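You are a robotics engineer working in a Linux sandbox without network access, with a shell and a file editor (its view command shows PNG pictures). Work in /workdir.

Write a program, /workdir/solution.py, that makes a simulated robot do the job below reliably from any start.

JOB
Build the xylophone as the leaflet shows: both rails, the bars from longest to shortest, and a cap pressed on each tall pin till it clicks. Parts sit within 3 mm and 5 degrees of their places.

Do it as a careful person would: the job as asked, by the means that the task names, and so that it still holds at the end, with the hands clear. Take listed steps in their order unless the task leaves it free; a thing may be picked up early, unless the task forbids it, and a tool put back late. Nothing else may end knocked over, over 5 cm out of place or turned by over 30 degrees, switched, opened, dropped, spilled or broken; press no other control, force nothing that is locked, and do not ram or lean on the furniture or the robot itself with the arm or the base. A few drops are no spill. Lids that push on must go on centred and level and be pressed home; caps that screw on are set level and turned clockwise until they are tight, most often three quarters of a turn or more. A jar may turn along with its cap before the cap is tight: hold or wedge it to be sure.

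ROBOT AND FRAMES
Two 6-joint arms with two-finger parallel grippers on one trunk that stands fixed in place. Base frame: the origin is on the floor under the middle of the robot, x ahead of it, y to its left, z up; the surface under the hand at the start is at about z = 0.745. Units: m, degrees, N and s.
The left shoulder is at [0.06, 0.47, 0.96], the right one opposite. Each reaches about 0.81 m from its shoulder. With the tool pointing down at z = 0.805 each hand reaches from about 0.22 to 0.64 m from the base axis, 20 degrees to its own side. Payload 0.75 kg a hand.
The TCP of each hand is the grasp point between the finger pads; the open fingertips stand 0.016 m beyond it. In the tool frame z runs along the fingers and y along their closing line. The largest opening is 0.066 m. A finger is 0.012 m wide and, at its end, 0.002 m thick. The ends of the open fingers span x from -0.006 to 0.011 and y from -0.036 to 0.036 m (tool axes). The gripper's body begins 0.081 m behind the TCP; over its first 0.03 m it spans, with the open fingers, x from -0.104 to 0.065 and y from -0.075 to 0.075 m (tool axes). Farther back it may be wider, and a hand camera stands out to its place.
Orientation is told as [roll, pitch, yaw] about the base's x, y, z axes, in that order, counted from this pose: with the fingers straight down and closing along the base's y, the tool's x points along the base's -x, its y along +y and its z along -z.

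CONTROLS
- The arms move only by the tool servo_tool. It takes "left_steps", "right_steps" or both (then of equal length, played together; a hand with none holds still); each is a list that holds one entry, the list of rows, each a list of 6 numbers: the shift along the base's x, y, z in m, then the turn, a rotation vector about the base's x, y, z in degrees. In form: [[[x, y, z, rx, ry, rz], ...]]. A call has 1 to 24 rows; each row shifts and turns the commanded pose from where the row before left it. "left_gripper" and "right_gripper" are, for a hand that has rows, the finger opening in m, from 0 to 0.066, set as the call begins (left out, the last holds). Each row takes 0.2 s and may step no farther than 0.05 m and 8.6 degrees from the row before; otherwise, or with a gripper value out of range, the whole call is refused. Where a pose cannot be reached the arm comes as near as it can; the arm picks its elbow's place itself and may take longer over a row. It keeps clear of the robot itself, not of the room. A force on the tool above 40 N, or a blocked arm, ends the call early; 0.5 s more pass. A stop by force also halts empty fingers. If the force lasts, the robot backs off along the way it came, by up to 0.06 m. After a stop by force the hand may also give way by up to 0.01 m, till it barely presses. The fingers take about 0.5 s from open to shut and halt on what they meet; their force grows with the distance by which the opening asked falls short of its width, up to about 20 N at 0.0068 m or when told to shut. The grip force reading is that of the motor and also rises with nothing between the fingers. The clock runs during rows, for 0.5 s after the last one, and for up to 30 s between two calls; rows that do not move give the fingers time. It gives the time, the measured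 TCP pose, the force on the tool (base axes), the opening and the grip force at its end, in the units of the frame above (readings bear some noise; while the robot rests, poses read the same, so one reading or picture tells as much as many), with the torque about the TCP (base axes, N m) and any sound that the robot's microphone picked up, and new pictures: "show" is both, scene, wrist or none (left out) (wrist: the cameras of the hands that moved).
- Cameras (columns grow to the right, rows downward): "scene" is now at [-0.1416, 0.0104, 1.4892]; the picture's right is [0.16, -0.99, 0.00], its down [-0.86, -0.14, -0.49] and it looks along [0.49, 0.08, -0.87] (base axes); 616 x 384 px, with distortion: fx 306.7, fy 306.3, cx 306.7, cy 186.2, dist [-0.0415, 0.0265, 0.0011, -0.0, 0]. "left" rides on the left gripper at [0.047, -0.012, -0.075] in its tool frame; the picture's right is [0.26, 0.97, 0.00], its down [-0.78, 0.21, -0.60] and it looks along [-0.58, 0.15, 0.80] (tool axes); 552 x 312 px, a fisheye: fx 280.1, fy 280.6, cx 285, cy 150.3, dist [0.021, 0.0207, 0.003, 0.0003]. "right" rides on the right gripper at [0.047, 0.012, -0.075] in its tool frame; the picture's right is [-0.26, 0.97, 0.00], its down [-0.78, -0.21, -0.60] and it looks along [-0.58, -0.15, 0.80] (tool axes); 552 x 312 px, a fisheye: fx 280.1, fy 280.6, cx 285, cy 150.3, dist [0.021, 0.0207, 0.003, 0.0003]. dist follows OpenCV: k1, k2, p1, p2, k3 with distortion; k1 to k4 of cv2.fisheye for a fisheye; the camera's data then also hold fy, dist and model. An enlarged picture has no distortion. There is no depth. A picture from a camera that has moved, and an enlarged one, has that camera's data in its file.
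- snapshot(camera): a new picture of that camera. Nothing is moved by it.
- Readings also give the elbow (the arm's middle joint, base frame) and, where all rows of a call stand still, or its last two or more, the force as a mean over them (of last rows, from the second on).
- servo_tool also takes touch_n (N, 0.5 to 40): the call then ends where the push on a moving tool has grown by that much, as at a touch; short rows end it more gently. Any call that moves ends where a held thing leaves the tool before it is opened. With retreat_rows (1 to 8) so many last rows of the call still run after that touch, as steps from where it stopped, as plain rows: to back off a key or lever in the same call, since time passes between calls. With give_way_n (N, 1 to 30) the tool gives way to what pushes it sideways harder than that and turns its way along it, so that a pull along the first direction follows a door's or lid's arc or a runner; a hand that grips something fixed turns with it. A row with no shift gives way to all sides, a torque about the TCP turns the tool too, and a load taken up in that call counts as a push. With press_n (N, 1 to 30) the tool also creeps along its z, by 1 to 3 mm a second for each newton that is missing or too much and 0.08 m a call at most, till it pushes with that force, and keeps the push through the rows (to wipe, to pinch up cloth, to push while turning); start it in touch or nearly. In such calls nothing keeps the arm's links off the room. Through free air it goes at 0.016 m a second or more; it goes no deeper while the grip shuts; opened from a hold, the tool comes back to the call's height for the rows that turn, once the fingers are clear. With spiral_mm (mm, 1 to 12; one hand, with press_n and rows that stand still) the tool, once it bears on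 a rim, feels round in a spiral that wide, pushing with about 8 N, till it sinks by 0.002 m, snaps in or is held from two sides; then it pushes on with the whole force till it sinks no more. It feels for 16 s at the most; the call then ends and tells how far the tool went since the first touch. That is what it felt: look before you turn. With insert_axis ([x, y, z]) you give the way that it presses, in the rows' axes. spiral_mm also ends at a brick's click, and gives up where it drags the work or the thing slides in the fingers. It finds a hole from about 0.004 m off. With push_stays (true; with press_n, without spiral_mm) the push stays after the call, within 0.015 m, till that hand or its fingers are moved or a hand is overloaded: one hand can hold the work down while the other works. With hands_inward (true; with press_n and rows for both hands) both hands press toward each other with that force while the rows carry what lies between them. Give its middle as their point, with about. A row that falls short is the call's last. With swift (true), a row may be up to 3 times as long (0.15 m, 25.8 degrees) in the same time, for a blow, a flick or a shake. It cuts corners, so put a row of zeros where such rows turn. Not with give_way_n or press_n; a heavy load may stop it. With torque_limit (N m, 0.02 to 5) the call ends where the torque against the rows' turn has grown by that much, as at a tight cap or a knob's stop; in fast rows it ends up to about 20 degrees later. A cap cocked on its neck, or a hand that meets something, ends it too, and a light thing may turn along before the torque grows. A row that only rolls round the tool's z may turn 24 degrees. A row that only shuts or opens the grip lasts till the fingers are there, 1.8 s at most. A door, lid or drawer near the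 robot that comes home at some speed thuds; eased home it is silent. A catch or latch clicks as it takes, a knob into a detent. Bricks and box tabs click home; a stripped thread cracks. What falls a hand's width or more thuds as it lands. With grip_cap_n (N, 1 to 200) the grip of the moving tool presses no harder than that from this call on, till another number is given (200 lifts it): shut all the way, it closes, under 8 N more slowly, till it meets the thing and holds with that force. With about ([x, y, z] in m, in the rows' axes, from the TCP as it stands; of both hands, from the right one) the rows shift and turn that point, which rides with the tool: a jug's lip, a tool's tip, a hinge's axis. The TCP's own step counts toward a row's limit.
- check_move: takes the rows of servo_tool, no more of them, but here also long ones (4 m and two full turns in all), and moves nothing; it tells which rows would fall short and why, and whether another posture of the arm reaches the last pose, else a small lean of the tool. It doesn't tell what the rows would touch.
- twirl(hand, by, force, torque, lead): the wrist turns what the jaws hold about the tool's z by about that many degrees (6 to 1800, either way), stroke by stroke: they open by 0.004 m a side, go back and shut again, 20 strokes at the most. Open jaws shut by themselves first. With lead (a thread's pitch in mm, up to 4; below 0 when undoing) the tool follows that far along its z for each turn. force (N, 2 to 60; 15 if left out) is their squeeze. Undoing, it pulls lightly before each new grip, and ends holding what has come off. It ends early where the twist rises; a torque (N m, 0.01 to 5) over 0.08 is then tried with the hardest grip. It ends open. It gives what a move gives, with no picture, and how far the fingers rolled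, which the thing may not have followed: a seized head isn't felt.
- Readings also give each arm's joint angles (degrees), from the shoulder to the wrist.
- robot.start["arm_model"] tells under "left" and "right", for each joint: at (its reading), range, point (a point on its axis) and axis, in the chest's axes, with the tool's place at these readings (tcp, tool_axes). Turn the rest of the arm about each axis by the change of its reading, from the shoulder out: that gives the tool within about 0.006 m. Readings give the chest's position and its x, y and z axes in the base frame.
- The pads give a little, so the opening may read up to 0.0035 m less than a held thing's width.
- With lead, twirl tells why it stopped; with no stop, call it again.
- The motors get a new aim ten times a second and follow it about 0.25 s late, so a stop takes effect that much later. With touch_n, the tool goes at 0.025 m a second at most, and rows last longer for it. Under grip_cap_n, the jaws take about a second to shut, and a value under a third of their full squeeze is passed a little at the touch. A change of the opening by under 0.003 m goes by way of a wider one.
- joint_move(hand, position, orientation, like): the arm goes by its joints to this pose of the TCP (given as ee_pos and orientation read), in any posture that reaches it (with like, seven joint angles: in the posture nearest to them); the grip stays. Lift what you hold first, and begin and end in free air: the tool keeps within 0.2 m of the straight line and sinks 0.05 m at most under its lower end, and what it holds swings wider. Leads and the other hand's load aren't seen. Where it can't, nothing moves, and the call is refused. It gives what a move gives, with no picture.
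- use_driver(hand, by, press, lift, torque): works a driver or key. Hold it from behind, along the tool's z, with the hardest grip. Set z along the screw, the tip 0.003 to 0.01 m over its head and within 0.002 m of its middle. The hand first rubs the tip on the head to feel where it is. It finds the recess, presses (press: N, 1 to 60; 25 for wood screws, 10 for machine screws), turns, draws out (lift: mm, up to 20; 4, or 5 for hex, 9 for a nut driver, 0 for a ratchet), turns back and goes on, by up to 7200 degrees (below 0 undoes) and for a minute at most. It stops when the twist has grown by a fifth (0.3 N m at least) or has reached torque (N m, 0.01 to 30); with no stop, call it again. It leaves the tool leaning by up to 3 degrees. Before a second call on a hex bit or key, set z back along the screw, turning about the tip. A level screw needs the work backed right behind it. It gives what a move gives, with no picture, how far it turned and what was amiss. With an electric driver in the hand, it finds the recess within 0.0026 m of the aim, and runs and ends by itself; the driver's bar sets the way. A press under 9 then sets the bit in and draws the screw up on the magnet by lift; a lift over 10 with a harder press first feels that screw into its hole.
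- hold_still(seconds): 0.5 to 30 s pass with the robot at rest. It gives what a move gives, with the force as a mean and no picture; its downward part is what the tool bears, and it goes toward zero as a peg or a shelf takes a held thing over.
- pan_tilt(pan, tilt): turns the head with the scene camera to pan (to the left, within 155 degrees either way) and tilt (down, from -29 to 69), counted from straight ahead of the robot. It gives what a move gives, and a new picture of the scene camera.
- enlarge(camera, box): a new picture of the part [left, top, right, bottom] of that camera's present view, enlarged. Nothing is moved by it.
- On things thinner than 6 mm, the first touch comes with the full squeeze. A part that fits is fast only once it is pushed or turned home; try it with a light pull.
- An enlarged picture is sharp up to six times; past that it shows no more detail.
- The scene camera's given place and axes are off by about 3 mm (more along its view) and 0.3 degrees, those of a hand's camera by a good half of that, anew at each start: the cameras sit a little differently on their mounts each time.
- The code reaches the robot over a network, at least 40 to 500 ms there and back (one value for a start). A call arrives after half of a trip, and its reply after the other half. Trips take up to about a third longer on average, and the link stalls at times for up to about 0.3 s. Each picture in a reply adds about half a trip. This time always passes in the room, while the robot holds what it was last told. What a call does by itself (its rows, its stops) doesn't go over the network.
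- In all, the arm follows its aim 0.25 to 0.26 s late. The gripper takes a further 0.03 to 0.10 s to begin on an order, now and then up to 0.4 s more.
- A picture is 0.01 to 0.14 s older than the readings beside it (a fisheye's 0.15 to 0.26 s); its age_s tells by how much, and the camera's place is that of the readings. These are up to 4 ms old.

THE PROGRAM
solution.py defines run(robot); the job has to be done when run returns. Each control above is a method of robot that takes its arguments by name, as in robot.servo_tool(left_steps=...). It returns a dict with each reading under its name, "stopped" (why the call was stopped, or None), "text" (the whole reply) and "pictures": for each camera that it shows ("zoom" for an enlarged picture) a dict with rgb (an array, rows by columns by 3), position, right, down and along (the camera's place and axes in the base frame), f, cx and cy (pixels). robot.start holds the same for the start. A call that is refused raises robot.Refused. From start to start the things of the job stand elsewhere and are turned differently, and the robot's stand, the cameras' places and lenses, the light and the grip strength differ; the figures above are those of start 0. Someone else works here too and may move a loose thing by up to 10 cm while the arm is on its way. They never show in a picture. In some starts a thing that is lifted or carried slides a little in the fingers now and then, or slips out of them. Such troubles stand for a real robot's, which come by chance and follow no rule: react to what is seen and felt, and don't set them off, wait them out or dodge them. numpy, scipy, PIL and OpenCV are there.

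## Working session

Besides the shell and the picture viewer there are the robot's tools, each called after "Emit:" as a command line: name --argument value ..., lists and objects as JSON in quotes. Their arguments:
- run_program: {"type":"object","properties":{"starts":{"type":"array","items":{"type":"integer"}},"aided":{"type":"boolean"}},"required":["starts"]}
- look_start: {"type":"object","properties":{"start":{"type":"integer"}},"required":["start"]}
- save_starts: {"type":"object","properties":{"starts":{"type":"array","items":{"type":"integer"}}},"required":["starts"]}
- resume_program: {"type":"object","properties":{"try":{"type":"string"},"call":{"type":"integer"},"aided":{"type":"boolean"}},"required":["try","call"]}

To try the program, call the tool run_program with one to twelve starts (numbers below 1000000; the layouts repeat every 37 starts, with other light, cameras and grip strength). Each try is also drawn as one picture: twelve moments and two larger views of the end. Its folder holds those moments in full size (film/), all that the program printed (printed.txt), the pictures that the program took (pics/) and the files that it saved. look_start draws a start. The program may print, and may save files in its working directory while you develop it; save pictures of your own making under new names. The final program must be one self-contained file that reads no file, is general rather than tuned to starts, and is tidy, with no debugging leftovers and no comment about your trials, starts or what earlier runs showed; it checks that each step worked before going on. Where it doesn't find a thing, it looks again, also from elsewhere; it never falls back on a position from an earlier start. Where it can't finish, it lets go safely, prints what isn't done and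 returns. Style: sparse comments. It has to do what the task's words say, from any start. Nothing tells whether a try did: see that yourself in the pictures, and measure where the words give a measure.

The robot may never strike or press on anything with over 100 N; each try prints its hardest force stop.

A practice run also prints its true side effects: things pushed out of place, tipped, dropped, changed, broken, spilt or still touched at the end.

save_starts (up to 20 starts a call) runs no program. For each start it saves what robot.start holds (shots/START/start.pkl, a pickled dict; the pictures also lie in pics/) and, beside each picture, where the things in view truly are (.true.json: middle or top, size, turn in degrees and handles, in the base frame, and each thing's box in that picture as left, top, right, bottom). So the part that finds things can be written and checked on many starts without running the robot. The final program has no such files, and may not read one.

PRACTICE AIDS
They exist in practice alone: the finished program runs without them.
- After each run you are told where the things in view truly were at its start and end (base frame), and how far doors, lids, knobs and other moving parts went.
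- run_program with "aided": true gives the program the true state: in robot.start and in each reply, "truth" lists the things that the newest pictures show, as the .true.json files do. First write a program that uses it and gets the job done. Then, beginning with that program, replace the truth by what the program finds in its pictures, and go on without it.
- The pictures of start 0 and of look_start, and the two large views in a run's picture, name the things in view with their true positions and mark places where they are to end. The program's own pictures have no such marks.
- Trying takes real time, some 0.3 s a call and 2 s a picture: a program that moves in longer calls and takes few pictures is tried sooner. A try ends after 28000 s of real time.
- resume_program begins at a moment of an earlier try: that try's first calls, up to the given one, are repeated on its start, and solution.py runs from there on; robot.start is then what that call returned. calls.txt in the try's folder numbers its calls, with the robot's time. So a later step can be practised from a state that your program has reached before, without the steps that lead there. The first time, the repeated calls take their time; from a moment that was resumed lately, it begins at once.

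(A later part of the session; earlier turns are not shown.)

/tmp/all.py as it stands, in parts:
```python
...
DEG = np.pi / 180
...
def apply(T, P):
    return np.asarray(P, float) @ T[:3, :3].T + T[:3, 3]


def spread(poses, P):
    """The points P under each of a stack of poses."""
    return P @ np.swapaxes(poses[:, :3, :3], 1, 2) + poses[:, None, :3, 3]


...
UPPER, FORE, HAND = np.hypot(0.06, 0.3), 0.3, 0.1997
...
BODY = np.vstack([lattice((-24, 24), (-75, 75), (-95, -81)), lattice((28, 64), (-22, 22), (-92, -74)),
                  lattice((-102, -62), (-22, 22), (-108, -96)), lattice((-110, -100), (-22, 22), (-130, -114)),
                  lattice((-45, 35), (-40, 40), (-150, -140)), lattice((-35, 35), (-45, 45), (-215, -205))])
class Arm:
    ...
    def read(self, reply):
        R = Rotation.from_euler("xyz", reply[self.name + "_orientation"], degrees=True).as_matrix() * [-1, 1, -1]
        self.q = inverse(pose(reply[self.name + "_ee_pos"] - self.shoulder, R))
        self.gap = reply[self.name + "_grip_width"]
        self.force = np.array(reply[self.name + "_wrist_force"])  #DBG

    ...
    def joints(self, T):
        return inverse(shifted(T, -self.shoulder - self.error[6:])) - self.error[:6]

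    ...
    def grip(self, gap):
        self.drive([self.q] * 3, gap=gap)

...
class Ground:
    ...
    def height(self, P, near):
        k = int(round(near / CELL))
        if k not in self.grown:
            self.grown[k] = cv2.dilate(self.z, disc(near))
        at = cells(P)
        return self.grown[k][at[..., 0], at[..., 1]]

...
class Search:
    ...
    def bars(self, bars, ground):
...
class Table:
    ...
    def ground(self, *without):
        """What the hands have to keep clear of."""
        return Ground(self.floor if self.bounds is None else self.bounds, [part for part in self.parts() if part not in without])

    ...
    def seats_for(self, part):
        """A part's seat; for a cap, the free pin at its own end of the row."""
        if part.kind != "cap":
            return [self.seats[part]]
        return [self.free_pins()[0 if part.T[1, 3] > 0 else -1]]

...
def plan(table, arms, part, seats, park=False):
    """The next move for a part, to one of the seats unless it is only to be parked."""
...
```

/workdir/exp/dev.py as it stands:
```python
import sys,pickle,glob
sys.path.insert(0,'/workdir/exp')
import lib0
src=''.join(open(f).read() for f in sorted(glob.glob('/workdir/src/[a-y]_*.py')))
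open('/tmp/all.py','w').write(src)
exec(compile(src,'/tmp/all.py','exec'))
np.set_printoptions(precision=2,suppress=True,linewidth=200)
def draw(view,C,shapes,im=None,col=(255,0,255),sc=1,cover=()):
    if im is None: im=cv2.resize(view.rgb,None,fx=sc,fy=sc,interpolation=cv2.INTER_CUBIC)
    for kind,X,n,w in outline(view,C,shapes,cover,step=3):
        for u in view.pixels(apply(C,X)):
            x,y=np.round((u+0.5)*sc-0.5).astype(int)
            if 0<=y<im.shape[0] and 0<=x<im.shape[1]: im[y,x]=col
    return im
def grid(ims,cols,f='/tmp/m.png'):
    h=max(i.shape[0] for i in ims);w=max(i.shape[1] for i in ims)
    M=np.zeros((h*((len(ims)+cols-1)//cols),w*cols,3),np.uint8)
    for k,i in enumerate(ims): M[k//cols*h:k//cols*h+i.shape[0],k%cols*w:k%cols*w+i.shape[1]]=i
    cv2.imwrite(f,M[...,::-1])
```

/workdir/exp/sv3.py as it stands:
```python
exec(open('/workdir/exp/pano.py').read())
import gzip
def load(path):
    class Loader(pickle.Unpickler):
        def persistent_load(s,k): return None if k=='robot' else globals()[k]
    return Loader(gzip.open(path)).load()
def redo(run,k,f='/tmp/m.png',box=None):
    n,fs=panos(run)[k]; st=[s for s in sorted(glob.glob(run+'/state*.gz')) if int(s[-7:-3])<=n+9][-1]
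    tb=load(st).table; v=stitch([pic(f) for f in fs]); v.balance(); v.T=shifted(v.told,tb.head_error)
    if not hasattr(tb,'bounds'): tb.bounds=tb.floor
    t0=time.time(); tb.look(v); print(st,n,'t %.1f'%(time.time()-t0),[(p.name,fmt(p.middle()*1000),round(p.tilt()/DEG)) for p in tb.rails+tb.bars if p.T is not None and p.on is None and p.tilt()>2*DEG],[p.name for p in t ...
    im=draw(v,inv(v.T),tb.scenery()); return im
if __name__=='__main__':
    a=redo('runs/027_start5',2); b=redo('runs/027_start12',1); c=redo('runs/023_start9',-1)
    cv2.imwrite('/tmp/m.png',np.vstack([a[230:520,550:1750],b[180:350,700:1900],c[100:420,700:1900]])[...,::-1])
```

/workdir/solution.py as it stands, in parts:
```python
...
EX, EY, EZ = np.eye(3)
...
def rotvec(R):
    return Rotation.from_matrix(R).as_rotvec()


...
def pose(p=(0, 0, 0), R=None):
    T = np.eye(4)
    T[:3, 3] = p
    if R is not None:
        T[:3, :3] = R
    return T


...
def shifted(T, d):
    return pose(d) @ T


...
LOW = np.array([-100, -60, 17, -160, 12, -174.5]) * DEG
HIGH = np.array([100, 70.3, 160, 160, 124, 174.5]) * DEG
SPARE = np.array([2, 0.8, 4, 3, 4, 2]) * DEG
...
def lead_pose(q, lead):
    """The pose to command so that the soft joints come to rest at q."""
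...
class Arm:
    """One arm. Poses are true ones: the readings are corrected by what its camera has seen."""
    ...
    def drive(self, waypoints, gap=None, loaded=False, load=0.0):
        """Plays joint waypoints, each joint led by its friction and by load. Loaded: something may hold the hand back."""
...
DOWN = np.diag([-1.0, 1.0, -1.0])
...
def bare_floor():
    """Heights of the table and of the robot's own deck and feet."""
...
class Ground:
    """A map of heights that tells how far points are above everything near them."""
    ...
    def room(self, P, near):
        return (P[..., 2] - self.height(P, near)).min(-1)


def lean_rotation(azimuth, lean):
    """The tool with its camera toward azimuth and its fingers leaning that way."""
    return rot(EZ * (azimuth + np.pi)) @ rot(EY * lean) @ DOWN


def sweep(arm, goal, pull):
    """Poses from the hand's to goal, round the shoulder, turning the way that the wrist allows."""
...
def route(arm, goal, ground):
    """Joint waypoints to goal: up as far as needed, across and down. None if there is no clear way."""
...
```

```bash
cd /workdir; grep -nE "MOVE|TROUBLE|!!|DONE|FAILED|END|no route|cut short|survey |look around" runs/028_start0/log.txt | cut -c1-200 | head -80; ls runs/028_start0 | head -50; cat exp/pano.py
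```

```text
3:survey 18 loose; 8 caps []
5:MOVE the maple rail right from 0.418,-0.023,0.756 t0 to seat u-91 z9 l30 c0 gap30 call13 t13
57:MOVE the walnut rail left from 0.365,-0.023,0.756 t0 to seat u-91 z9 l30 c0 gap30 call55 t117
102:MOVE bar 1 left from 0.621,0.284,0.756 t0 to seat u-49 z9 l30 c1 gap38 call96 t192
142:MOVE bar 2 left from 0.481,0.273,0.756 t0 to seat u-47 z9 l30 c0 gap38 call124 t228
153:   !! (left hand): the held thing left the tool; the commanded pose  None []
154:TROUBLE the part slipped out of the fingers
156:survey 14 loose; 8 caps ['bar 2']
160:look around 15 loose; 9 caps
165:look around 15 loose; 9 caps
170:look around 15 loose; 9 caps
175:look around 15 loose; 9 caps
180:look around 15 loose; 9 caps
185:look around 15 loose; 9 caps
190:look around 15 loose; 9 caps
195:look around 15 loose; 9 caps
197:TROUBLE the next part is not found or not in reach
199:survey 14 loose; 8 caps ['bar 2']
203:look around 15 loose; 9 caps
208:look around 15 loose; 9 caps
213:look around 15 loose; 9 caps
218:look around 15 loose; 9 caps
223:look around 15 loose; 9 caps
228:look around 15 loose; 9 caps
233:look around 15 loose; 9 caps
238:look around 15 loose; 9 caps
240:TROUBLE the next part is not found or not in reach
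242:survey 14 loose; 8 caps ['bar 2']
246:look around 15 loose; 9 caps
251:look around 15 loose; 9 caps
256:look around 15 loose; 9 caps
261:look around 15 loose; 9 caps
266:look around 15 loose; 9 caps
271:look around 15 loose; 9 caps
276:look around 15 loose; 9 caps
281:look around 15 loose; 9 caps
283:TROUBLE the next part is not found or not in reach
285:survey 14 loose; 8 caps ['bar 2']
289:look around 15 loose; 9 caps
294:look around 15 loose; 9 caps
299:look around 15 loose; 9 caps
304:look around 15 loose; 9 caps
309:look around 15 loose; 9 caps
314:look around 15 loose; 9 caps
319:look around 15 loose; 9 caps
324:look around 15 loose; 9 caps
326:TROUBLE the next part is not found or not in reach
328:survey 14 loose; 8 caps ['bar 2']
332:look around 15 loose; 9 caps
337:look around 15 loose; 9 caps
342:look around 15 loose; 9 caps
347:look around 15 loose; 9 caps
352:look around 15 loose; 9 caps
357:look around 15 loose; 9 caps
362:look around 15 loose; 9 caps
367:look around 15 loose; 9 caps
369:TROUBLE the next part is not found or not in reach
371:survey 14 loose; 8 caps ['bar 2']
375:look around 15 loose; 9 caps
380:look around 15 loose; 9 caps
385:look around 15 loose; 9 caps
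390:look around 15 loose; 9 caps
395:look around 15 loose; 9 caps
400:look around 15 loose; 9 caps
405:look around 15 loose; 9 caps
410:look around 15 loose; 9 caps
412:TROUBLE the next part is not found or not in reach
414:survey 14 loose; 8 caps ['bar 2']
418:look around 14 loose; 8 caps
423:look around 15 loose; 9 caps
428:look around 15 loose; 9 caps
433:look around 15 loose; 9 caps
438:look around 15 loose; 9 caps
443:look around 15 loose; 9 caps
448:look around 15 loose; 9 caps
453:look around 15 loose; 9 caps
455:TROUBLE the next part is not found or not in reach
457:FAILED
458:END calls 481 clock 1100.40 real 1391.00 cpu 135.93
calls.txt
d001.jpg
d002.jpg
d003.jpg
d004.jpg
d005.jpg
d006.jpg
d007.jpg
d008.jpg
d009.jpg
d010.jpg
d011.jpg
d012.jpg
d013.jpg
d014.jpg
d015.jpg
d016.jpg
d017.jpg
d018.jpg
d019.jpg
d020.jpg
d021.jpg
d022.jpg
d023.jpg
d024.jpg
d025.jpg
d026.jpg
d027.jpg
d028.jpg
d029.jpg
d030.jpg
d031.jpg
d032.jpg
d033.jpg
d034.jpg
d035.jpg
d036.jpg
d037.jpg
d038.jpg
d039.jpg
d040.jpg
d041.jpg
d042.jpg
d043.jpg
d044.jpg
d045.jpg
d046.jpg
d047.jpg
d048.jpg
d049.jpg
exec(open('/workdir/exp/dev.py').read())
import json,time,os,re
exec(open('/workdir/src/z_debug.py').read().split('class Counted')[0].replace('def draw','def _draw'))
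def pic(f):
    d=json.load(open(f[:-4]+'.json')); d['rgb']=cv2.imread(f)[...,::-1].copy(); return d
def panos(run):
    out=[]
    for f in sorted(glob.glob(run+'/pics/*_scene.png')):
        k=int(os.path.basename(f).split('_')[0]); fs=[f'{run}/pics/{k+i:03d}_zoom.png' for i in range(1,9)]
        if k and all(map(os.path.exists,fs)): out.append((k,fs))
    return out
def truth(s):
    seen={}
    for c in ['scene','left','right']:
        for t in json.load(open(f'/workdir/shots/{s%37}/pics/000_{c}.true.json'))['things']: seen[(t['name'],tuple(t['centre']))]=t
    return list(seen.values())
```

```bash
cd /workdir; grep -nE "MOVE|TROUBLE|!!|DONE|FAILED|END|no route|cut short|survey |look around" runs/028_start17/log.txt | cut -c1-200 | head -70
```

```text
3:survey 20 loose; 10 caps []
5:MOVE a cap left from 0.678,0.122,0.745 t0 to 0.33,-0.02,-150 u-2 z9 l36 c5 gap26 call12 t13
22:MOVE a cap left from 0.681,0.120,0.752 t90 to 0.33,-0.02,-150 u-2 z9 l42 c7 gap19 call27 t80
35:MOVE the maple rail right from 0.426,-0.017,0.756 t1 to seat u-91 z9 l30 c0 gap30 call46 t130
83:MOVE the walnut rail left from 0.373,-0.016,0.756 t1 to seat u-91 z9 l30 c0 gap30 call84 t216
118:MOVE bar 1 left from 0.611,0.326,0.756 t0 to seat u-49 z9 l30 c0 gap38 call114 t260
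162:MOVE bar 2 left from 0.489,0.279,0.756 t0 to seat u-47 z9 l30 c0 gap38 call144 t308
204:MOVE bar 3 left from 0.305,0.389,0.755 t38 to seat u-44 z12 l38 c4 gap38 call177 t372
205:   !!  None ["rm can: row 14 (row 14: the arm would meet the robot's body; short by 0.01 m and 4.0 degrees)"]
206:  cut short
207:   !!  None ["rm can: row 5 (row 5: the arm would meet the robot's body; short by 0.014 m and 1.0 degrees)"]
208:  cut short
209:   !!  None ["rm can: row 5 (row 5: the arm would meet the robot's body; short by 0.016 m and 0.0 degrees)"]
210:  cut short
211:   !!  None ["rm can: row 5 (row 5: the arm would meet the robot's body; short by 0.022 m and 1.0 degrees)"]
212:  cut short
213:   !!  None ["rm can: row 6 (row 6: the arm would meet the robot's body; short by 0.003 m and 0.0 degrees)"]
214:  cut short
215:TROUBLE the left arm does not get there
217:survey 16 loose; 10 caps []
219:MOVE bar 3 left from 0.305,0.389,0.755 t38 to seat u-44 z12 l38 c4 gap38 call198 t403
220:   !!  None ["rm can: row 14 (row 14: the arm would meet the robot's body; short by 0.009 m and 2.0 degrees)"]
221:  cut short
222:   !!  None ["rm can: row 5 (row 5: the arm would meet the robot's body; short by 0.014 m and 0.0 degrees)"]
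223:  cut short
224:   !!  None ["rm can: row 5 (row 5: the arm would meet the robot's body; short by 0.015 m and 0.0 degrees)"]
225:  cut short
226:   !!  None ["rm can: row 5 (row 5: the arm would meet the robot's body; short by 0.017 m and 1.0 degrees)"]
227:  cut short
228:   !!  None ["rm can: row 5 (row 5: the arm would meet the robot's body; short by 0.018 m and 0.0 degrees)"]
229:  cut short
230:TROUBLE the left arm does not get there
232:survey 16 loose; 10 caps []
234:MOVE bar 3 left from 0.305,0.389,0.755 t38 to seat u-44 z12 l38 c4 gap38 call218 t435
235:   !!  None ["rm can: row 14 (row 14: the arm would meet the robot's body; short by 0.012 m and 3.0 degrees)"]
236:  cut short
237:   !!  None ["rm can: row 5 (row 5: the arm would meet the robot's body; short by 0.007 m and 0.0 degrees)"]
238:  cut short
239:   !!  None ["rm can: row 5 (row 5: the arm would meet the robot's body; short by 0.017 m and 0.0 degrees)"]
240:  cut short
241:   !!  None ["rm can: row 5 (row 5: the arm would meet the robot's body; short by 0.015 m and 1.0 degrees)"]
242:  cut short
243:   !!  None ["rm can: row 5 (row 5: the arm would meet the robot's body; short by 0.019 m and 0.0 degrees)"]
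244:  cut short
245:TROUBLE the left arm does not get there
247:survey 16 loose; 10 caps []
249:MOVE bar 3 left from 0.305,0.389,0.755 t38 to seat u-44 z12 l38 c4 gap38 call238 t465
250:   !!  None ["rm can: row 14 (row 14: the arm would meet the robot's body; short by 0.009 m and 2.0 degrees)"]
251:  cut short
252:   !!  None ["rm can: row 5 (row 5: the arm would meet the robot's body; short by 0.018 m and 1.0 degrees)"]
253:  cut short
254:   !!  None ["rm can: row 5 (row 5: the arm would meet the robot's body; short by 0.019 m and 0.0 degrees)"]
255:  cut short
256:   !!  None ["rm can: row 5 (row 5: the arm would meet the robot's body; short by 0.008 m and 0.0 degrees)"]
257:  cut short
258:   !!  None ["rm can: row 5 (row 5: the arm would meet the robot's body; short by 0.022 m and 0.0 degrees)"]
259:  cut short
260:TROUBLE the left arm does not get there
262:survey 16 loose; 10 caps []
264:MOVE bar 3 left from 0.305,0.389,0.755 t38 to seat u-44 z12 l38 c4 gap38 call258 t496
265:   !!  None ["rm can: row 14 (row 14: the arm would meet the robot's body; short by 0.01 m and 3.0 degrees)"]
266:  cut short
267:   !!  None ["rm can: row 5 (row 5: the arm would meet the robot's body; short by 0.015 m and 0.0 degrees)"]
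268:  cut short
269:   !!  None ["rm can: row 5 (row 5: the arm would meet the robot's body; short by 0.018 m and 0.0 degrees)"]
270:  cut short
271:   !!  None ["rm can: row 5 (row 5: the arm would meet the robot's body; short by 0.014 m and 0.0 degrees)"]
272:  cut short
273:   !!  None ["rm can: row 5 (row 5: the arm would meet the robot's body; short by 0.022 m and 1.0 degrees)"]
274:  cut short
```

```bash
cd /workdir; sed -n 142,165p runs/028_start0/log.txt | cut -c1-220; ls runs/028_start0/*.gz; cat exp/dev.py; sed -n 175,182p runs/028_start17/calls.txt | cut -c1-900
```

```text
MOVE bar 2 left from 0.481,0.273,0.756 t0 to seat u-47 z9 l30 c0 gap38 call124 t228
travel left 33 [0.5 0.6 -0.7 -0.3 -0.1 0.2]
orient 0.94 302 [-1.4 -0.5 -1.4 0.3 0.0 -0.3] True
  near bar 3 1.00 77 [0.2 -0.6 0.5 -0.1 0.1 0.2]
  near bar 4 1.00 72 [-0.1 -0.3 0.8 0.6 0.2 0.3]
sight bar 2 0.99 93 0.20 hol:1.00 red:0.99 [-0.4 0.4 1.1 -0.6 -0.1 0.3]
  pic 34 sight bar 2
  at grip 0.63 [0.2 -0.6 -0.1 0.2 -0.0 0.2]
  gripped 25.50 [0.1 -0.7 0.1 0.3 -0.0 0.1]
held 0.98 86 0.33 hol:0.92 red:1.00 [0.5 0.5 -0.3 1.2 -0.3 -0.3] gap 25.50
  pic 35 held
   !! (left hand): the held thing left the tool; the commanded pose  None []
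TROUBLE the part slipped out of the fingers
travel left 15 [0.9 -1.3 1.7 0.0 0.6 0.1]
survey 14 loose; 8 caps ['bar 2']
  pic 36 survey
travel left 28 [-1.7 0.1 0.6 -0.0 0.1 0.1]
orient 0.76 703 [0.2 0.4 0.7 -0.1 0.5 0.0] True
look around 15 loose; 9 caps
  pic 37 around
travel left 28 [-1.0 1.4 0.5 -0.1 0.6 0.2]
travel right 28 [-0.9 -0.6 -0.5 -0.3 -0.2 -0.1]
orient 0.67 663 [-0.3 -0.1 0.3 0.1 0.3 0.1] True
look around 15 loose; 9 caps
runs/028_start0/state0013.gz
runs/028_start0/state0039.gz
runs/028_start0/state0055.gz
runs/028_start0/state0082.gz
runs/028_start0/state0096.gz
runs/028_start0/state0110.gz
runs/028_start0/state0124.gz
runs/028_start0/state0134.gz
runs/028_start0/state0147.gz
runs/028_start0/state0196.gz
runs/028_start0/state0245.gz
runs/028_start0/state0294.gz
runs/028_start0/state0343.gz
runs/028_start0/state0392.gz
runs/028_start0/state0441.gz
import sys,pickle,glob
sys.path.insert(0,'/workdir/exp')
import lib0
src=''.join(open(f).read() for f in sorted(glob.glob('/workdir/src/[a-y]_*.py')))
open('/tmp/all.py','w').write(src)
exec(compile(src,'/tmp/all.py','exec'))
np.set_printoptions(precision=2,suppress=True,linewidth=200)
def draw(view,C,shapes,im=None,col=(255,0,255),sc=1,cover=()):
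    if im is None: im=cv2.resize(view.rgb,None,fx=sc,fy=sc,interpolation=cv2.INTER_CUBIC)
    for kind,X,n,w in outline(view,C,shapes,cover,step=3):
        for u in view.pixels(apply(C,X)):
            x,y=np.round((u+0.5)*sc-0.5).astype(int)
            if 0<=y<im.shape[0] and 0<=x<im.shape[1]: im[y,x]=col
    return im
def grid(ims,cols,f='/tmp/m.png'):
    h=max(i.shape[0] for i in ims);w=max(i.shape[1] for i in ims)
    M=np.zeros((h*((len(ims)+cols-1)//cols),w*cols,3),np.uint8)
    for k,i in enumerate(ims): M[k//cols*h:k//cols*h+i.shape[0],k%cols*w:k%cols*w+i.shape[1]]=i
    cv2.imwrite(f,M[...,::-1])
175 370.3 s servo_tool
176 372.1 s servo_tool
177 372.5 s enlarge
178 378.9 s servo_tool
179 382.6 s servo_tool
180 384.0 s servo_tool
181 385.9 s servo_tool
182 387.3 s servo_tool
```

```bash
cd /workdir; python3 -c "
import cv2
im=cv2.imread('runs/028_start0/d036.jpg'); print(im.shape)
cv2.imwrite('/tmp/m.png',cv2.resize(im[200:700,400:1100],None,fx=2,fy=2,interpolation=cv2.INTER_CUBIC))
"
```

```text
(750, 2400, 3)
```

View /tmp/m.png

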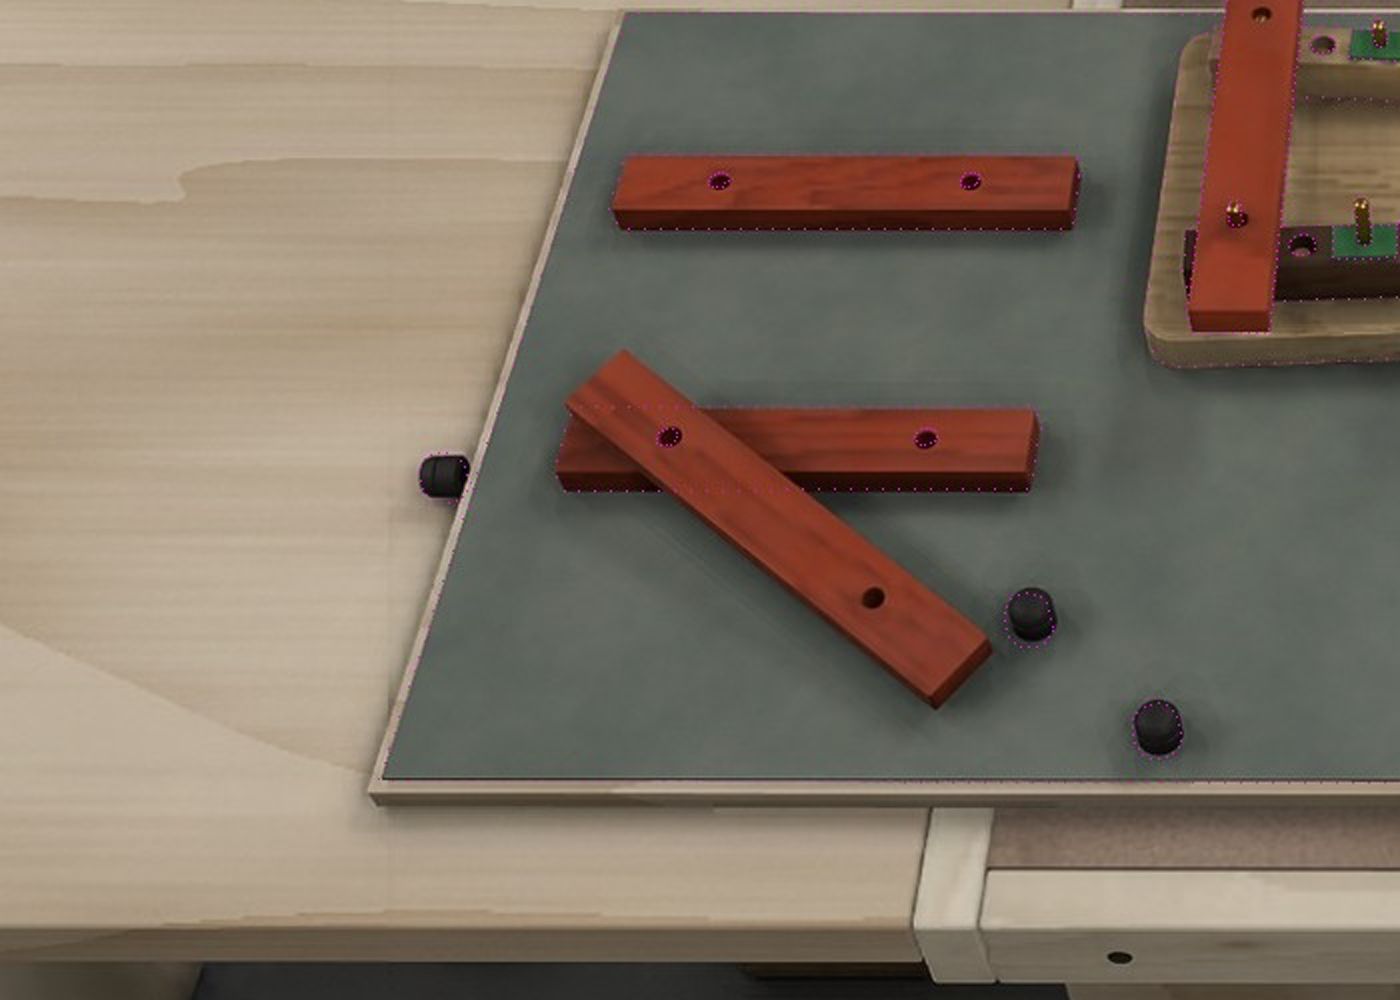

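```bash
cd /workdir; cat > /tmp/t.py <<'E'
exec(open('/workdir/exp/sv3.py').read().split("if __name__")[0])
job=load('runs/028_start17/state0177.gz'); tb=job.table
m=plan(tb,job.arms,tb.bars[2],tb.seats_for(tb.bars[2]))
T=m.start@m.grip['open']; arm=m.arm
print(T, arm.joints(T)/DEG, 'wrist', T[:3,3]-HAND*T[:3,2])
B=apply(T,BODY); print(B.min(0),B.max(0)); g=tb.ground(m.part); r=B[:,2]-g.height(B,0.006); print(r.min(),B[r.argmin()])
B2=B[B[:,0]<0.22]; print(B2[np.argsort(B2[:,2])[:5]])
E
python3 /tmp/t.py; grep -l "meet the robot" runs/*/log.txt | head -20; ls exp
```

```text
[[-0.49 -0.78  0.39  0.3 ]
 [-0.72  0.12 -0.68  0.44]
 [ 0.49 -0.62 -0.62  0.77]
 [ 0.    0.    0.    1.  ]] [ 33.96  29.74 152.95 -84.66  51.03  60.36] wrist [0.22 0.58 0.89]
[0.17 0.45 0.76] [0.34 0.62 0.95]
0.01588448041717294 [0.22 0.53 0.76]
[[0.22 0.52 0.77]
 [0.22 0.54 0.77]
 [0.22 0.52 0.77]
 [0.21 0.51 0.77]
 [0.21 0.53 0.78]]
runs/028_start17/log.txt
cal1.py
cal2.py
cal3.py
caps.py
dev.py
e1.py
e2.py
e3.py
e4.py
e5.py
e6.py
e7.py
e8.py
e9.py
ed.py
fing.py
fing2.py
job0.py
lib0.py
map1.py
ortho.py
pano.py
pl.py
rep1.py
s6.py
show.py
stiff.py
stiff2.py
stiff3.py
sv.py
sv2.py
sv3.py
wr.py
wr2.py
```

```bash
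cd /workdir; cat > exp/cm.py <<'E'
def run(robot):
    import pickle
    arm = Arm(robot, "left"); rng = np.random.default_rng(1); g = Ground(bare_floor(), []); out = []
    way = route(arm, pose([0.4, 0.4, 0.98], DOWN), g); arm.drive(way)
    here = lead_pose(arm.q, arm.lead)
    while len(out) < 700:
        p = np.array([rng.uniform(0.22, 0.42), rng.uniform(0.0, 0.68), rng.choice([0.76, 0.77, 0.8, 0.85])])
        T = pose(p, lean_rotation(rng.uniform(-np.pi, np.pi), rng.uniform(0, 45) * DEG))
        q = arm.joints(T); room = g.room(apply(T, BODY), 0.006)
        if (q < LOW + SPARE).any() or (q > HIGH - SPARE).any() or room < 0.003: continue
        if q[2] < 115 * DEG and room > 0.03 and rng.random() < 0.85: continue
        up = shifted(T, EZ * 0.2); path = sweep(arm, up, 0)
        path = [path[int(k)] for k in np.linspace(0, len(path) - 1, 9)[1:]] + [shifted(T, EZ * h) for h in (0.12, 0.07, 0.035, 0.015, 0)]
        rows, last = [], shifted(here, arm.shoulder)
        for P in path:
            rows.append([float(v) for v in np.r_[P[:3, 3] - last[:3, 3], rotvec(P[:3, :3] @ last[:3, :3].T) / DEG]]); last = P
        try: text = robot.check_move(left_steps=[rows])["text"]
        except robot.Refused as e: text = "REFUSED " + str(e)
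        out.append((T, q, room, text))
    pickle.dump(out, open("cm.pkl", "wb"))
E
cat src/[a-e]_*.py | grep -v '#DBG$' > solution.py; cat exp/cm.py >> solution.py; python3 -m py_compile solution.py
```

```text
(no output)
```

Emit:
run_program --starts '[0]'

```text
start 0: the program ran to its end; ended at 79 s after 701 calls; force stops 0; side effects: none; picture: runs/029_start0/film.png
truly, at the start (base frame, m): xylophone base middle [0.535, -0.02, 0.772], turned -90.0 degrees; walnut pin rail middle [0.365, -0.02, 0.776], turned -90.0 degrees; maple pin rail middle [0.418, -0.02, 0.771], turned -90.0 degrees; longest padauk bar middle [0.62, 0.287, 0.762], turned 65.0 degrees; second padauk bar middle [0.481, 0.276, 0.762], turned -90.0 degrees; third padauk bar middle [0.538, 0.273, 0.762], turned -90.0 degrees; fourth padauk bar middle [0.424, 0.269, 0.762], turned -90.0 degrees; fifth padauk bar middle [0.573, -0.36, 0.762], turned 79.0 degrees; sixth padauk bar middle [0.393, -0.408, 0.762], turned -12.0 degrees; seventh padauk bar middle [0.667, -0.332, 0.758], turned 122.0 degrees; shortest padauk bar middle [0.481, -0.294, 0.762], turned -90.0 degrees; pin cap middle [0.36, 0.184, 0.763], turned -157.0 degrees; pin cap middle [0.306, 0.03, 0.763], turned 110.0 degrees; pin cap middle [0.319, 0.14, 0.763], turned 66.0 degrees; pin cap middle [0.421, 0.389, 0.752], turned -180.0 degrees; pin cap middle [0.326, -0.05, 0.763], turned -55.0 degrees
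truly, at the end (base frame, m): xylophone base middle [0.535, -0.02, 0.772], turned -90.0 degrees; walnut pin rail middle [0.365, -0.02, 0.776], turned -90.0 degrees; maple pin rail middle [0.418, -0.02, 0.771], turned -90.0 degrees; longest padauk bar middle [0.62, 0.287, 0.762], turned 65.0 degrees; second padauk bar middle [0.481, 0.276, 0.762], turned -90.0 degrees; third padauk bar middle [0.538, 0.273, 0.762], turned -90.0 degrees; fourth padauk bar middle [0.424, 0.269, 0.762], turned -90.0 degrees; fifth padauk bar middle [0.573, -0.36, 0.762], turned 79.0 degrees; sixth padauk bar middle [0.393, -0.408, 0.762], turned -12.0 degrees; seventh padauk bar middle [0.667, -0.332, 0.758], turned 122.0 degrees; shortest padauk bar middle [0.481, -0.294, 0.762], turned -90.0 degrees; pin cap middle [0.36, 0.184, 0.763], turned -157.0 degrees; pin cap middle [0.306, 0.03, 0.763], turned 110.0 degrees; pin cap middle [0.319, 0.14, 0.763], turned 66.0 degrees; pin cap middle [0.421, 0.389, 0.752], turned -180.0 degrees; pin cap middle [0.326, -0.05, 0.763], turned -55.0 degrees
```

```bash
cd /workdir; cat > /tmp/t.py <<'E'
exec(open('/workdir/exp/dev.py').read())
import re
out=pickle.load(open('runs/029_start0/cm.pkl','rb'))
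import collections
print(collections.Counter(re.sub(r'[\d.]+','#',o[3])[:150] for o in out).most_common(6))
for T,q,room,text in out:
    if 'body' in text and re.search(r'row 13:[^;]*body',text):
        w=T[:3,3]-HAND*T[:3,2]
        print((q/DEG).round(0),T[:3,3].round(3),w.round(3),round(room,3),re.search(r'row 13:[^;]*;([^;)]*)',text).group(1))
print([o[3] for o in out if 'body' in o[3]][:2])
E
python3 /tmp/t.py | cut -c1-600 | head -90
```

```text
[('every row is in reach', 676), ("left hand would fall short: row #, # (row #: the arm would meet the robot's body; short by # m and # degrees; no clear posture reaches the last pose f", 15), ("left hand would fall short: row #, #, # (row #: the arm would meet the robot's body; short by # m and # degrees; no clear posture reaches the last pos", 3), ("left hand would fall short: row # (row #: the arm would meet the robot's body; short by # m and # degrees; no clear posture reaches the last pose from", 3), ('left hand would fall short: row #, #, # (row #: joint # at its end (# is at the shoulde
[ 30.  12. 148.  -7.  24. -28.] [0.24 0.56 0.76] [0.25 0.58 0.96] 0.007  short by 0.004 m and 0.0 degrees
[ -55.   14.  128.  -10.   36. -103.] [0.23 0.2  0.8 ] [0.24 0.21 1.  ] 0.046  short by 0.013 m and 0.0 degrees
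[   3.    6.  154.   -5.   18. -134.] [0.26 0.47 0.77] [0.25 0.48 0.97] 0.03  short by 0.012 m and 0.0 degrees
["left hand would fall short: row 11, 12, 13 (row 11: the arm would meet the robot's body; short by 0.013 m and 0.0 degrees; no clear posture reaches the last pose from here; it does with the tool turned by [-21.0, 21.0, -7.0] degrees about the base axes)", "left hand would fall short: row 12, 13 (row 12: the arm would meet the robot's body; short by 0.016 m and 0.0 degrees; no clear posture reaches the last pose from here; it does with the tool turned by [-10.0, 11.0, 4.0] degrees about the base axes)"]
```

```bash
cd /workdir; cat > /tmp/t.py <<'E'
exec(open('/workdir/exp/dev.py').read())
import re
out=pickle.load(open('runs/029_start0/cm.pkl','rb'))
rows=[]
for T,q,room,text in out:
    w=T[:3,3]-HAND*T[:3,2]; bad='body' in text
    rows.append((w[0],bad,q,T[:3,3],w,room,text[28:45]))
for r in sorted(rows,key=lambda r:r[0])[:70]: print('BAD' if r[1] else '   ',(r[2]/DEG).round(0),r[3].round(3),r[4].round(3),round(r[5],3),r[6] if r[1] else '')
print('others')
for r in sorted(rows,key=lambda r:r[0])[70:]:
    if r[1]: print('BAD',(r[2]/DEG).round(0),r[3].round(3),r[4].round(3),round(r[5],3),r[6])
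E
python3 /tmp/t.py | cut -c1-130
```

```text
    [-81.   9. 137.  77.  36.  55.] [0.23 0.15 0.85] [0.1 0.2 1. ] 0.022 
    [-76.   1. 147.  47.  57.  36.] [0.22 0.32 0.85] [0.11 0.25 1.  ] 0.026 
    [-83.  30.  98.  49.  59.  66.] [0.24 0.04 0.85] [0.12 0.04 1.  ] 0.025 
    [-77.  12. 131.  43.  63.  39.] [0.24 0.25 0.85] [0.13 0.17 1.  ] 0.024 
    [ 70.   3. 147. -70.  45. -44.] [0.27 0.66 0.85] [0.14 0.68 1.  ] 0.019 
    [-70.   3. 144.  73.  37.  54.] [0.27 0.23 0.85] [0.14 0.24 1.  ] 0.026 
BAD [-77.  27. 110.  29.  57.  49.] [0.22 0.14 0.8 ] [0.15 0.09 0.98] 0.01 row 12, 13 (row 1
    [-70.   8. 137.  70.  39.  56.] [0.28 0.2  0.85] [0.15 0.21 1.  ] 0.025 
BAD [-78.  40.  84.  21.  70.  50.] [0.22 0.05 0.8 ] [ 0.17 -0.01  0.98] 0.016 row 12, 13 (row 1
    [ 53.  -1. 155. -38.  24. -78.] [0.23 0.6  0.8 ] [0.17 0.62 0.99] 0.032 
    [ 55.  -5. 151. -60.  38. -59.] [0.28 0.6  0.85] [0.18 0.63 1.01] 0.04 
    [ 55.  -4. 149. -64.  29. -71.] [0.29 0.65 0.85] [0.18 0.64 1.02] 0.043 
    [-72.  33. 103.  16.  43.  89.] [0.23 0.07 0.77] [0.19 0.07 0.97] 0.012 
    [-66.   7. 126.  17.  48.  78.] [0.23 0.2  0.85] [0.19 0.18 1.04] 0.09 
    [-70.  28. 113.  19.  39.  84.] [0.23 0.12 0.77] [0.19 0.11 0.96] 0.011 
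    [-62.  16. 137.  28.  24.  93.] [0.23 0.23 0.77] [0.19 0.23 0.96] 0.01 
    [-68.  18. 121.  14.  38.  97.] [0.22 0.15 0.8 ] [0.19 0.15 1.  ] 0.044 
    [ 54.  -3. 146. -43.  49. -52.] [0.27 0.58 0.85] [0.19 0.65 1.02] 0.048 
    [-68.  21. 121.  41.  40.  70.] [0.28 0.16 0.8 ] [0.19 0.15 0.98] 0.011 
    [-70.  28. 110.  43.  36.  87.] [0.28 0.08 0.8 ] [0.19 0.1  0.98] 0.006 
    [-52.  -1. 148.  84.  20.  67.] [0.31 0.26 0.85] [0.2  0.3  1.01] 0.035 
    [ 50.   9. 151. -32.  19. -85.] [0.23 0.62 0.77] [0.2  0.63 0.97] 0.013 
BAD [ 42.   7. 155. -41.  22. -53.] [0.23 0.56 0.77] [0.2  0.6  0.96] 0.006 row 11, 12, 13 (r
BAD [-61.  12. 133.  15.  44.  41.] [0.22 0.26 0.8 ] [0.2  0.21 0.99] 0.038 row 12, 13 (row 1
    [-65.  10. 121.  12.  44. 116.] [0.24 0.16 0.85] [0.2  0.16 1.05] 0.094 
    [-54.  14. 142.  34.  21.  87.] [0.26 0.27 0.77] [0.21 0.27 0.96] 0.008 
    [-67.  23. 111.  62.  28.  87.] [0.33 0.06 0.85] [0.21 0.11 1.  ] 0.027 
    [-75.  61.  40.  34. 105.  55.] [0.3  0.01 0.85] [ 0.21 -0.1   1.  ] 0.029 
    [  48.   10.  147.  -12.   17. -139.] [0.24 0.65 0.77] [0.21 0.64 0.97] 0.016 
BAD [-67.  31. 108.  10.  42.  73.] [0.23 0.11 0.76] [0.21 0.1  0.96] 0.005 row 12, 13 (row 1
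BAD [-61.  21. 129.   6.  23. 158.] [0.23 0.18 0.76] [0.21 0.2  0.96] 0.005 row 11, 12, 13 (r
    [-64.  19. 117.  57.  38.  77.] [0.34 0.13 0.85] [0.22 0.14 1.01] 0.043 
    [-45.  -5. 146.  32.  51.  51.] [0.26 0.39 0.85] [0.22 0.31 1.03] 0.06 
    [-57.   7. 131.  49.  33.  85.] [0.32 0.22 0.85] [0.22 0.22 1.02] 0.051 
    [  47.    4.  144.   -4.   30. -124.] [0.23 0.64 0.8 ] [0.22 0.65 1.  ] 0.059 
    [-70.  43.  84.   5.  50. 132.] [0.24 0.   0.76] [0.22 0.01 0.96] 0.006 
BAD [-39.   8. 150.  -0.  22.  -8.] [0.23 0.34 0.77] [0.23 0.34 0.97] 0.012 row 12, 13 (row 1
    [-52.   0. 135.  10.  52.  41.] [0.23 0.29 0.85] [0.23 0.26 1.05] 0.093 
BAD [-60.  17. 123.   0.  40.  33.] [0.23 0.18 0.8 ] [0.23 0.18 1.  ] 0.049 row 12, 13 (row 1
    [-51.  10. 139.  25.  43.  43.] [0.25 0.32 0.8 ] [0.23 0.26 0.99] 0.025 
BAD [ 25.  -3. 155.  12.  29.  77.] [0.22 0.57 0.8 ] [0.23 0.55 1.  ] 0.046 row 12, 13 (row 1
    [  18.  -14.  154.  -30.   25. -119.] [0.3  0.5  0.85] [0.23 0.53 1.04] 0.07 
BAD [ -66.   32.  103.   -0.   45. -103.] [0.23 0.08 0.77] [0.23 0.08 0.97] 0.012 row 12, 13 (row 1
    [-42.  -7. 143.   0.  44. 150.] [0.23 0.31 0.85] [0.23 0.32 1.05] 0.113 
    [-62.  25. 117.  44.  49.  54.] [0.32 0.2  0.8 ] [0.23 0.15 0.97] 0.006 
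    [-52.   9. 136.   8.  33. 107.] [0.24 0.25 0.8 ] [0.23 0.25 1.  ] 0.056 
    [-67.  36.  98.   6.  47.  76.] [0.24 0.07 0.76] [0.23 0.06 0.96] 0.007 
    [-57.   7. 126.   7.  39. 146.] [0.26 0.19 0.85] [0.23 0.21 1.05] 0.096 
    [-32.  -1. 152.   6.  28. 114.] [0.24 0.37 0.8 ] [0.23 0.36 1.  ] 0.048 
    [-70.  39.  76.  21.  79.  53.] [0.29 0.06 0.85] [ 0.23 -0.01  1.03] 0.063 
    [ 29. -13. 150.   4.  34. 162.] [0.26 0.59 0.85] [0.23 0.56 1.05] 0.014 
    [-69.  43.  83.   8.  54.  86.] [0.26 0.02 0.76] [0.23 0.01 0.96] 0.011 
    [  46.   -2.  140.  -25.   27. -125.] [0.3  0.66 0.85] [0.23 0.65 1.04] 0.072 
    [-66.  34. 103.   8.  39. 125.] [0.26 0.08 0.76] [0.23 0.09 0.96] 0.011 
    [-57.  16. 126.  24.  35.  89.] [0.28 0.21 0.8 ] [0.24 0.2  0.99] 0.035 
    [-24.  25. 153. 124.  41.   3.] [0.35 0.46 0.76] [0.24 0.39 0.91] 0.017 
    [ 45.  10. 142. -55.  32. -58.] [0.32 0.61 0.8 ] [0.24 0.65 0.98] 0.008 
    [ 52.  20. 134. -39.  58. -25.] [0.28 0.58 0.8 ] [0.24 0.7  0.95] 0.015 
    [  35.    2.  149.  -22.   23. -111.] [0.28 0.58 0.8 ] [0.24 0.59 1.  ] 0.042 
    [-67.  39.  93.   4.  40. 158.] [0.26 0.02 0.76] [0.24 0.05 0.96] 0.004 
BAD [ -55.   14.  128.  -10.   36. -103.] [0.23 0.2  0.8 ] [0.24 0.21 1.  ] 0.046 row 13 (row 13: t
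    [-18.   3. 155. -87.  18. -54.] [0.29 0.33 0.8 ] [0.24 0.41 0.98] 0.026 
    [ 11. -12. 153.  24.  19. 139.] [0.31 0.55 0.85] [0.24 0.51 1.03] 0.066 
    [ 38.  -6. 144.  23.  34. 110.] [0.24 0.67 0.85] [0.24 0.61 1.04] 0.089 
    [ 33.   1. 149.   5.  26. 146.] [0.25 0.6  0.8 ] [0.24 0.59 1.  ] 0.047 
    [-60.  26. 117.  29.  65.  31.] [0.28 0.26 0.8 ] [0.24 0.15 0.96] 0.02 
    [-53.  18. 132.  16.  25. 118.] [0.27 0.23 0.77] [0.24 0.23 0.97] 0.017 
    [ -68.   40.   87.   -2.   49. -159.] [0.24 0.01 0.77] [0.24 0.03 0.97] 0.017 
    [ 10.  -8. 154. -71.  23. -73.] [0.34 0.44 0.85] [0.24 0.5  1.02] 0.059 
BAD [-17.   6. 155.   6.  24.  21.] [0.23 0.43 0.77] [0.24 0.41 0.97] 0.016 row 12, 13 (row 1
others
BAD [-26.   8. 151. -21.  25. -54.] [0.23 0.35 0.77] [0.25 0.38 0.97] 0.016 row 11, 12, 13 (r
BAD [ 30.  12. 148.  -7.  24. -28.] [0.24 0.56 0.76] [0.25 0.58 0.96] 0.007 row 13 (row 13: t
BAD [   3.    6.  154.   -5.   18. -134.] [0.26 0.47 0.77] [0.25 0.48 0.97] 0.03 row 13 (row 13: t
BAD [ 18.  11. 152. -13.  26. -24.] [0.23 0.51 0.76] [0.25 0.54 0.96] 0.006 row 12, 13 (row 1
BAD [ 43.  17. 139. -16.  44. -18.] [0.23 0.58 0.77] [0.26 0.66 0.95] 0.004 row 12, 13 (row 1
BAD [ 25.  11. 149. -11.  35. -14.] [0.22 0.52 0.77] [0.26 0.56 0.96] 0.013 row 12, 13 (row 1
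BAD [-67.  49.  74.  -5.  72. -17.] [0.23 0.03 0.76] [ 0.26 -0.01  0.95] 0.006 row 12, 13 (row 1
BAD [-38.  17. 140. -32.  30. -47.] [0.22 0.28 0.76] [0.27 0.31 0.95] 0.009 row 12, 13 (row 1
BAD [-60.  36. 102.  -1.  71.  -1.] [0.23 0.18 0.77] [0.28 0.1  0.95] 0.004 row 12, 13 (row 1
```

```bash
cd /workdir; cat > /tmp/t.py <<'E'
exec(open('/workdir/exp/dev.py').read())
out=pickle.load(open('runs/029_start0/cm.pkl','rb'))
T17=np.array([[-0.49,-0.78,0.39,0.3],[-0.72,0.12,-0.68,0.44],[0.49,-0.62,-0.62,0.77],[0,0,0,1.]])
Ts=np.array([o[0] for o in out]+[T17]); bad=np.array(['body' in o[3] for o in out]+[True])
P=spread(Ts,BODY)
for x in (0.185,0.195,0.205,0.215):
  for z in (0.832,0.85,0.87):
    for r in (0.1,0.13):
        hit=(((P[...,0]<x+0.006)&(P[...,2]<z+0.003))|((np.hypot(P[...,0]-0.06,P[...,1]-0.47)<r+0.006)&(P[...,2]<0.933))).any(1)
        print(x,z,r,'missed',(bad&~hit).sum(),'lost',(hit&~bad).sum(),hit[-1], 'missed far',(bad&~hit&(Ts[:,0,3]>0.25)).sum(),'lost far',(hit&~bad&(Ts[:,0,3]>0.28)).sum())
E
python3 /tmp/t.py | cut -c1-130
```

```text
0.185 0.832 0.1 missed 22 lost 0 False missed far 2 lost far 0
0.185 0.832 0.13 missed 14 lost 26 True missed far 0 lost far 8
0.185 0.85 0.1 missed 6 lost 46 False missed far 2 lost far 8
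0.185 0.85 0.13 missed 3 lost 65 True missed far 0 lost far 16
0.185 0.87 0.1 missed 3 lost 79 True missed far 0 lost far 19
0.185 0.87 0.13 missed 2 lost 93 True missed far 0 lost far 25
0.195 0.832 0.1 missed 20 lost 19 True missed far 1 lost far 12
0.195 0.832 0.13 missed 13 lost 44 True missed far 0 lost far 20
0.195 0.85 0.1 missed 4 lost 72 True missed far 0 lost far 22
0.195 0.85 0.13 missed 3 lost 87 True missed far 0 lost far 29
0.195 0.87 0.1 missed 3 lost 108 True missed far 0 lost far 35
0.195 0.87 0.13 missed 2 lost 120 True missed far 0 lost far 41
0.205 0.832 0.1 missed 18 lost 29 True missed far 1 lost far 20
0.205 0.832 0.13 missed 11 lost 53 True missed far 0 lost far 28
0.205 0.85 0.1 missed 4 lost 100 True missed far 0 lost far 34
0.205 0.85 0.13 missed 3 lost 114 True missed far 0 lost far 41
0.205 0.87 0.1 missed 3 lost 134 True missed far 0 lost far 45
0.205 0.87 0.13 missed 2 lost 146 True missed far 0 lost far 51
0.215 0.832 0.1 missed 18 lost 46 True missed far 1 lost far 31
0.215 0.832 0.13 missed 11 lost 69 True missed far 0 lost far 39
0.215 0.85 0.1 missed 4 lost 130 True missed far 0 lost far 52
0.215 0.85 0.13 missed 3 lost 144 True missed far 0 lost far 59
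0.215 0.87 0.1 missed 3 lost 164 True missed far 0 lost far 67
0.215 0.87 0.13 missed 2 lost 176 True missed far 0 lost far 73
```

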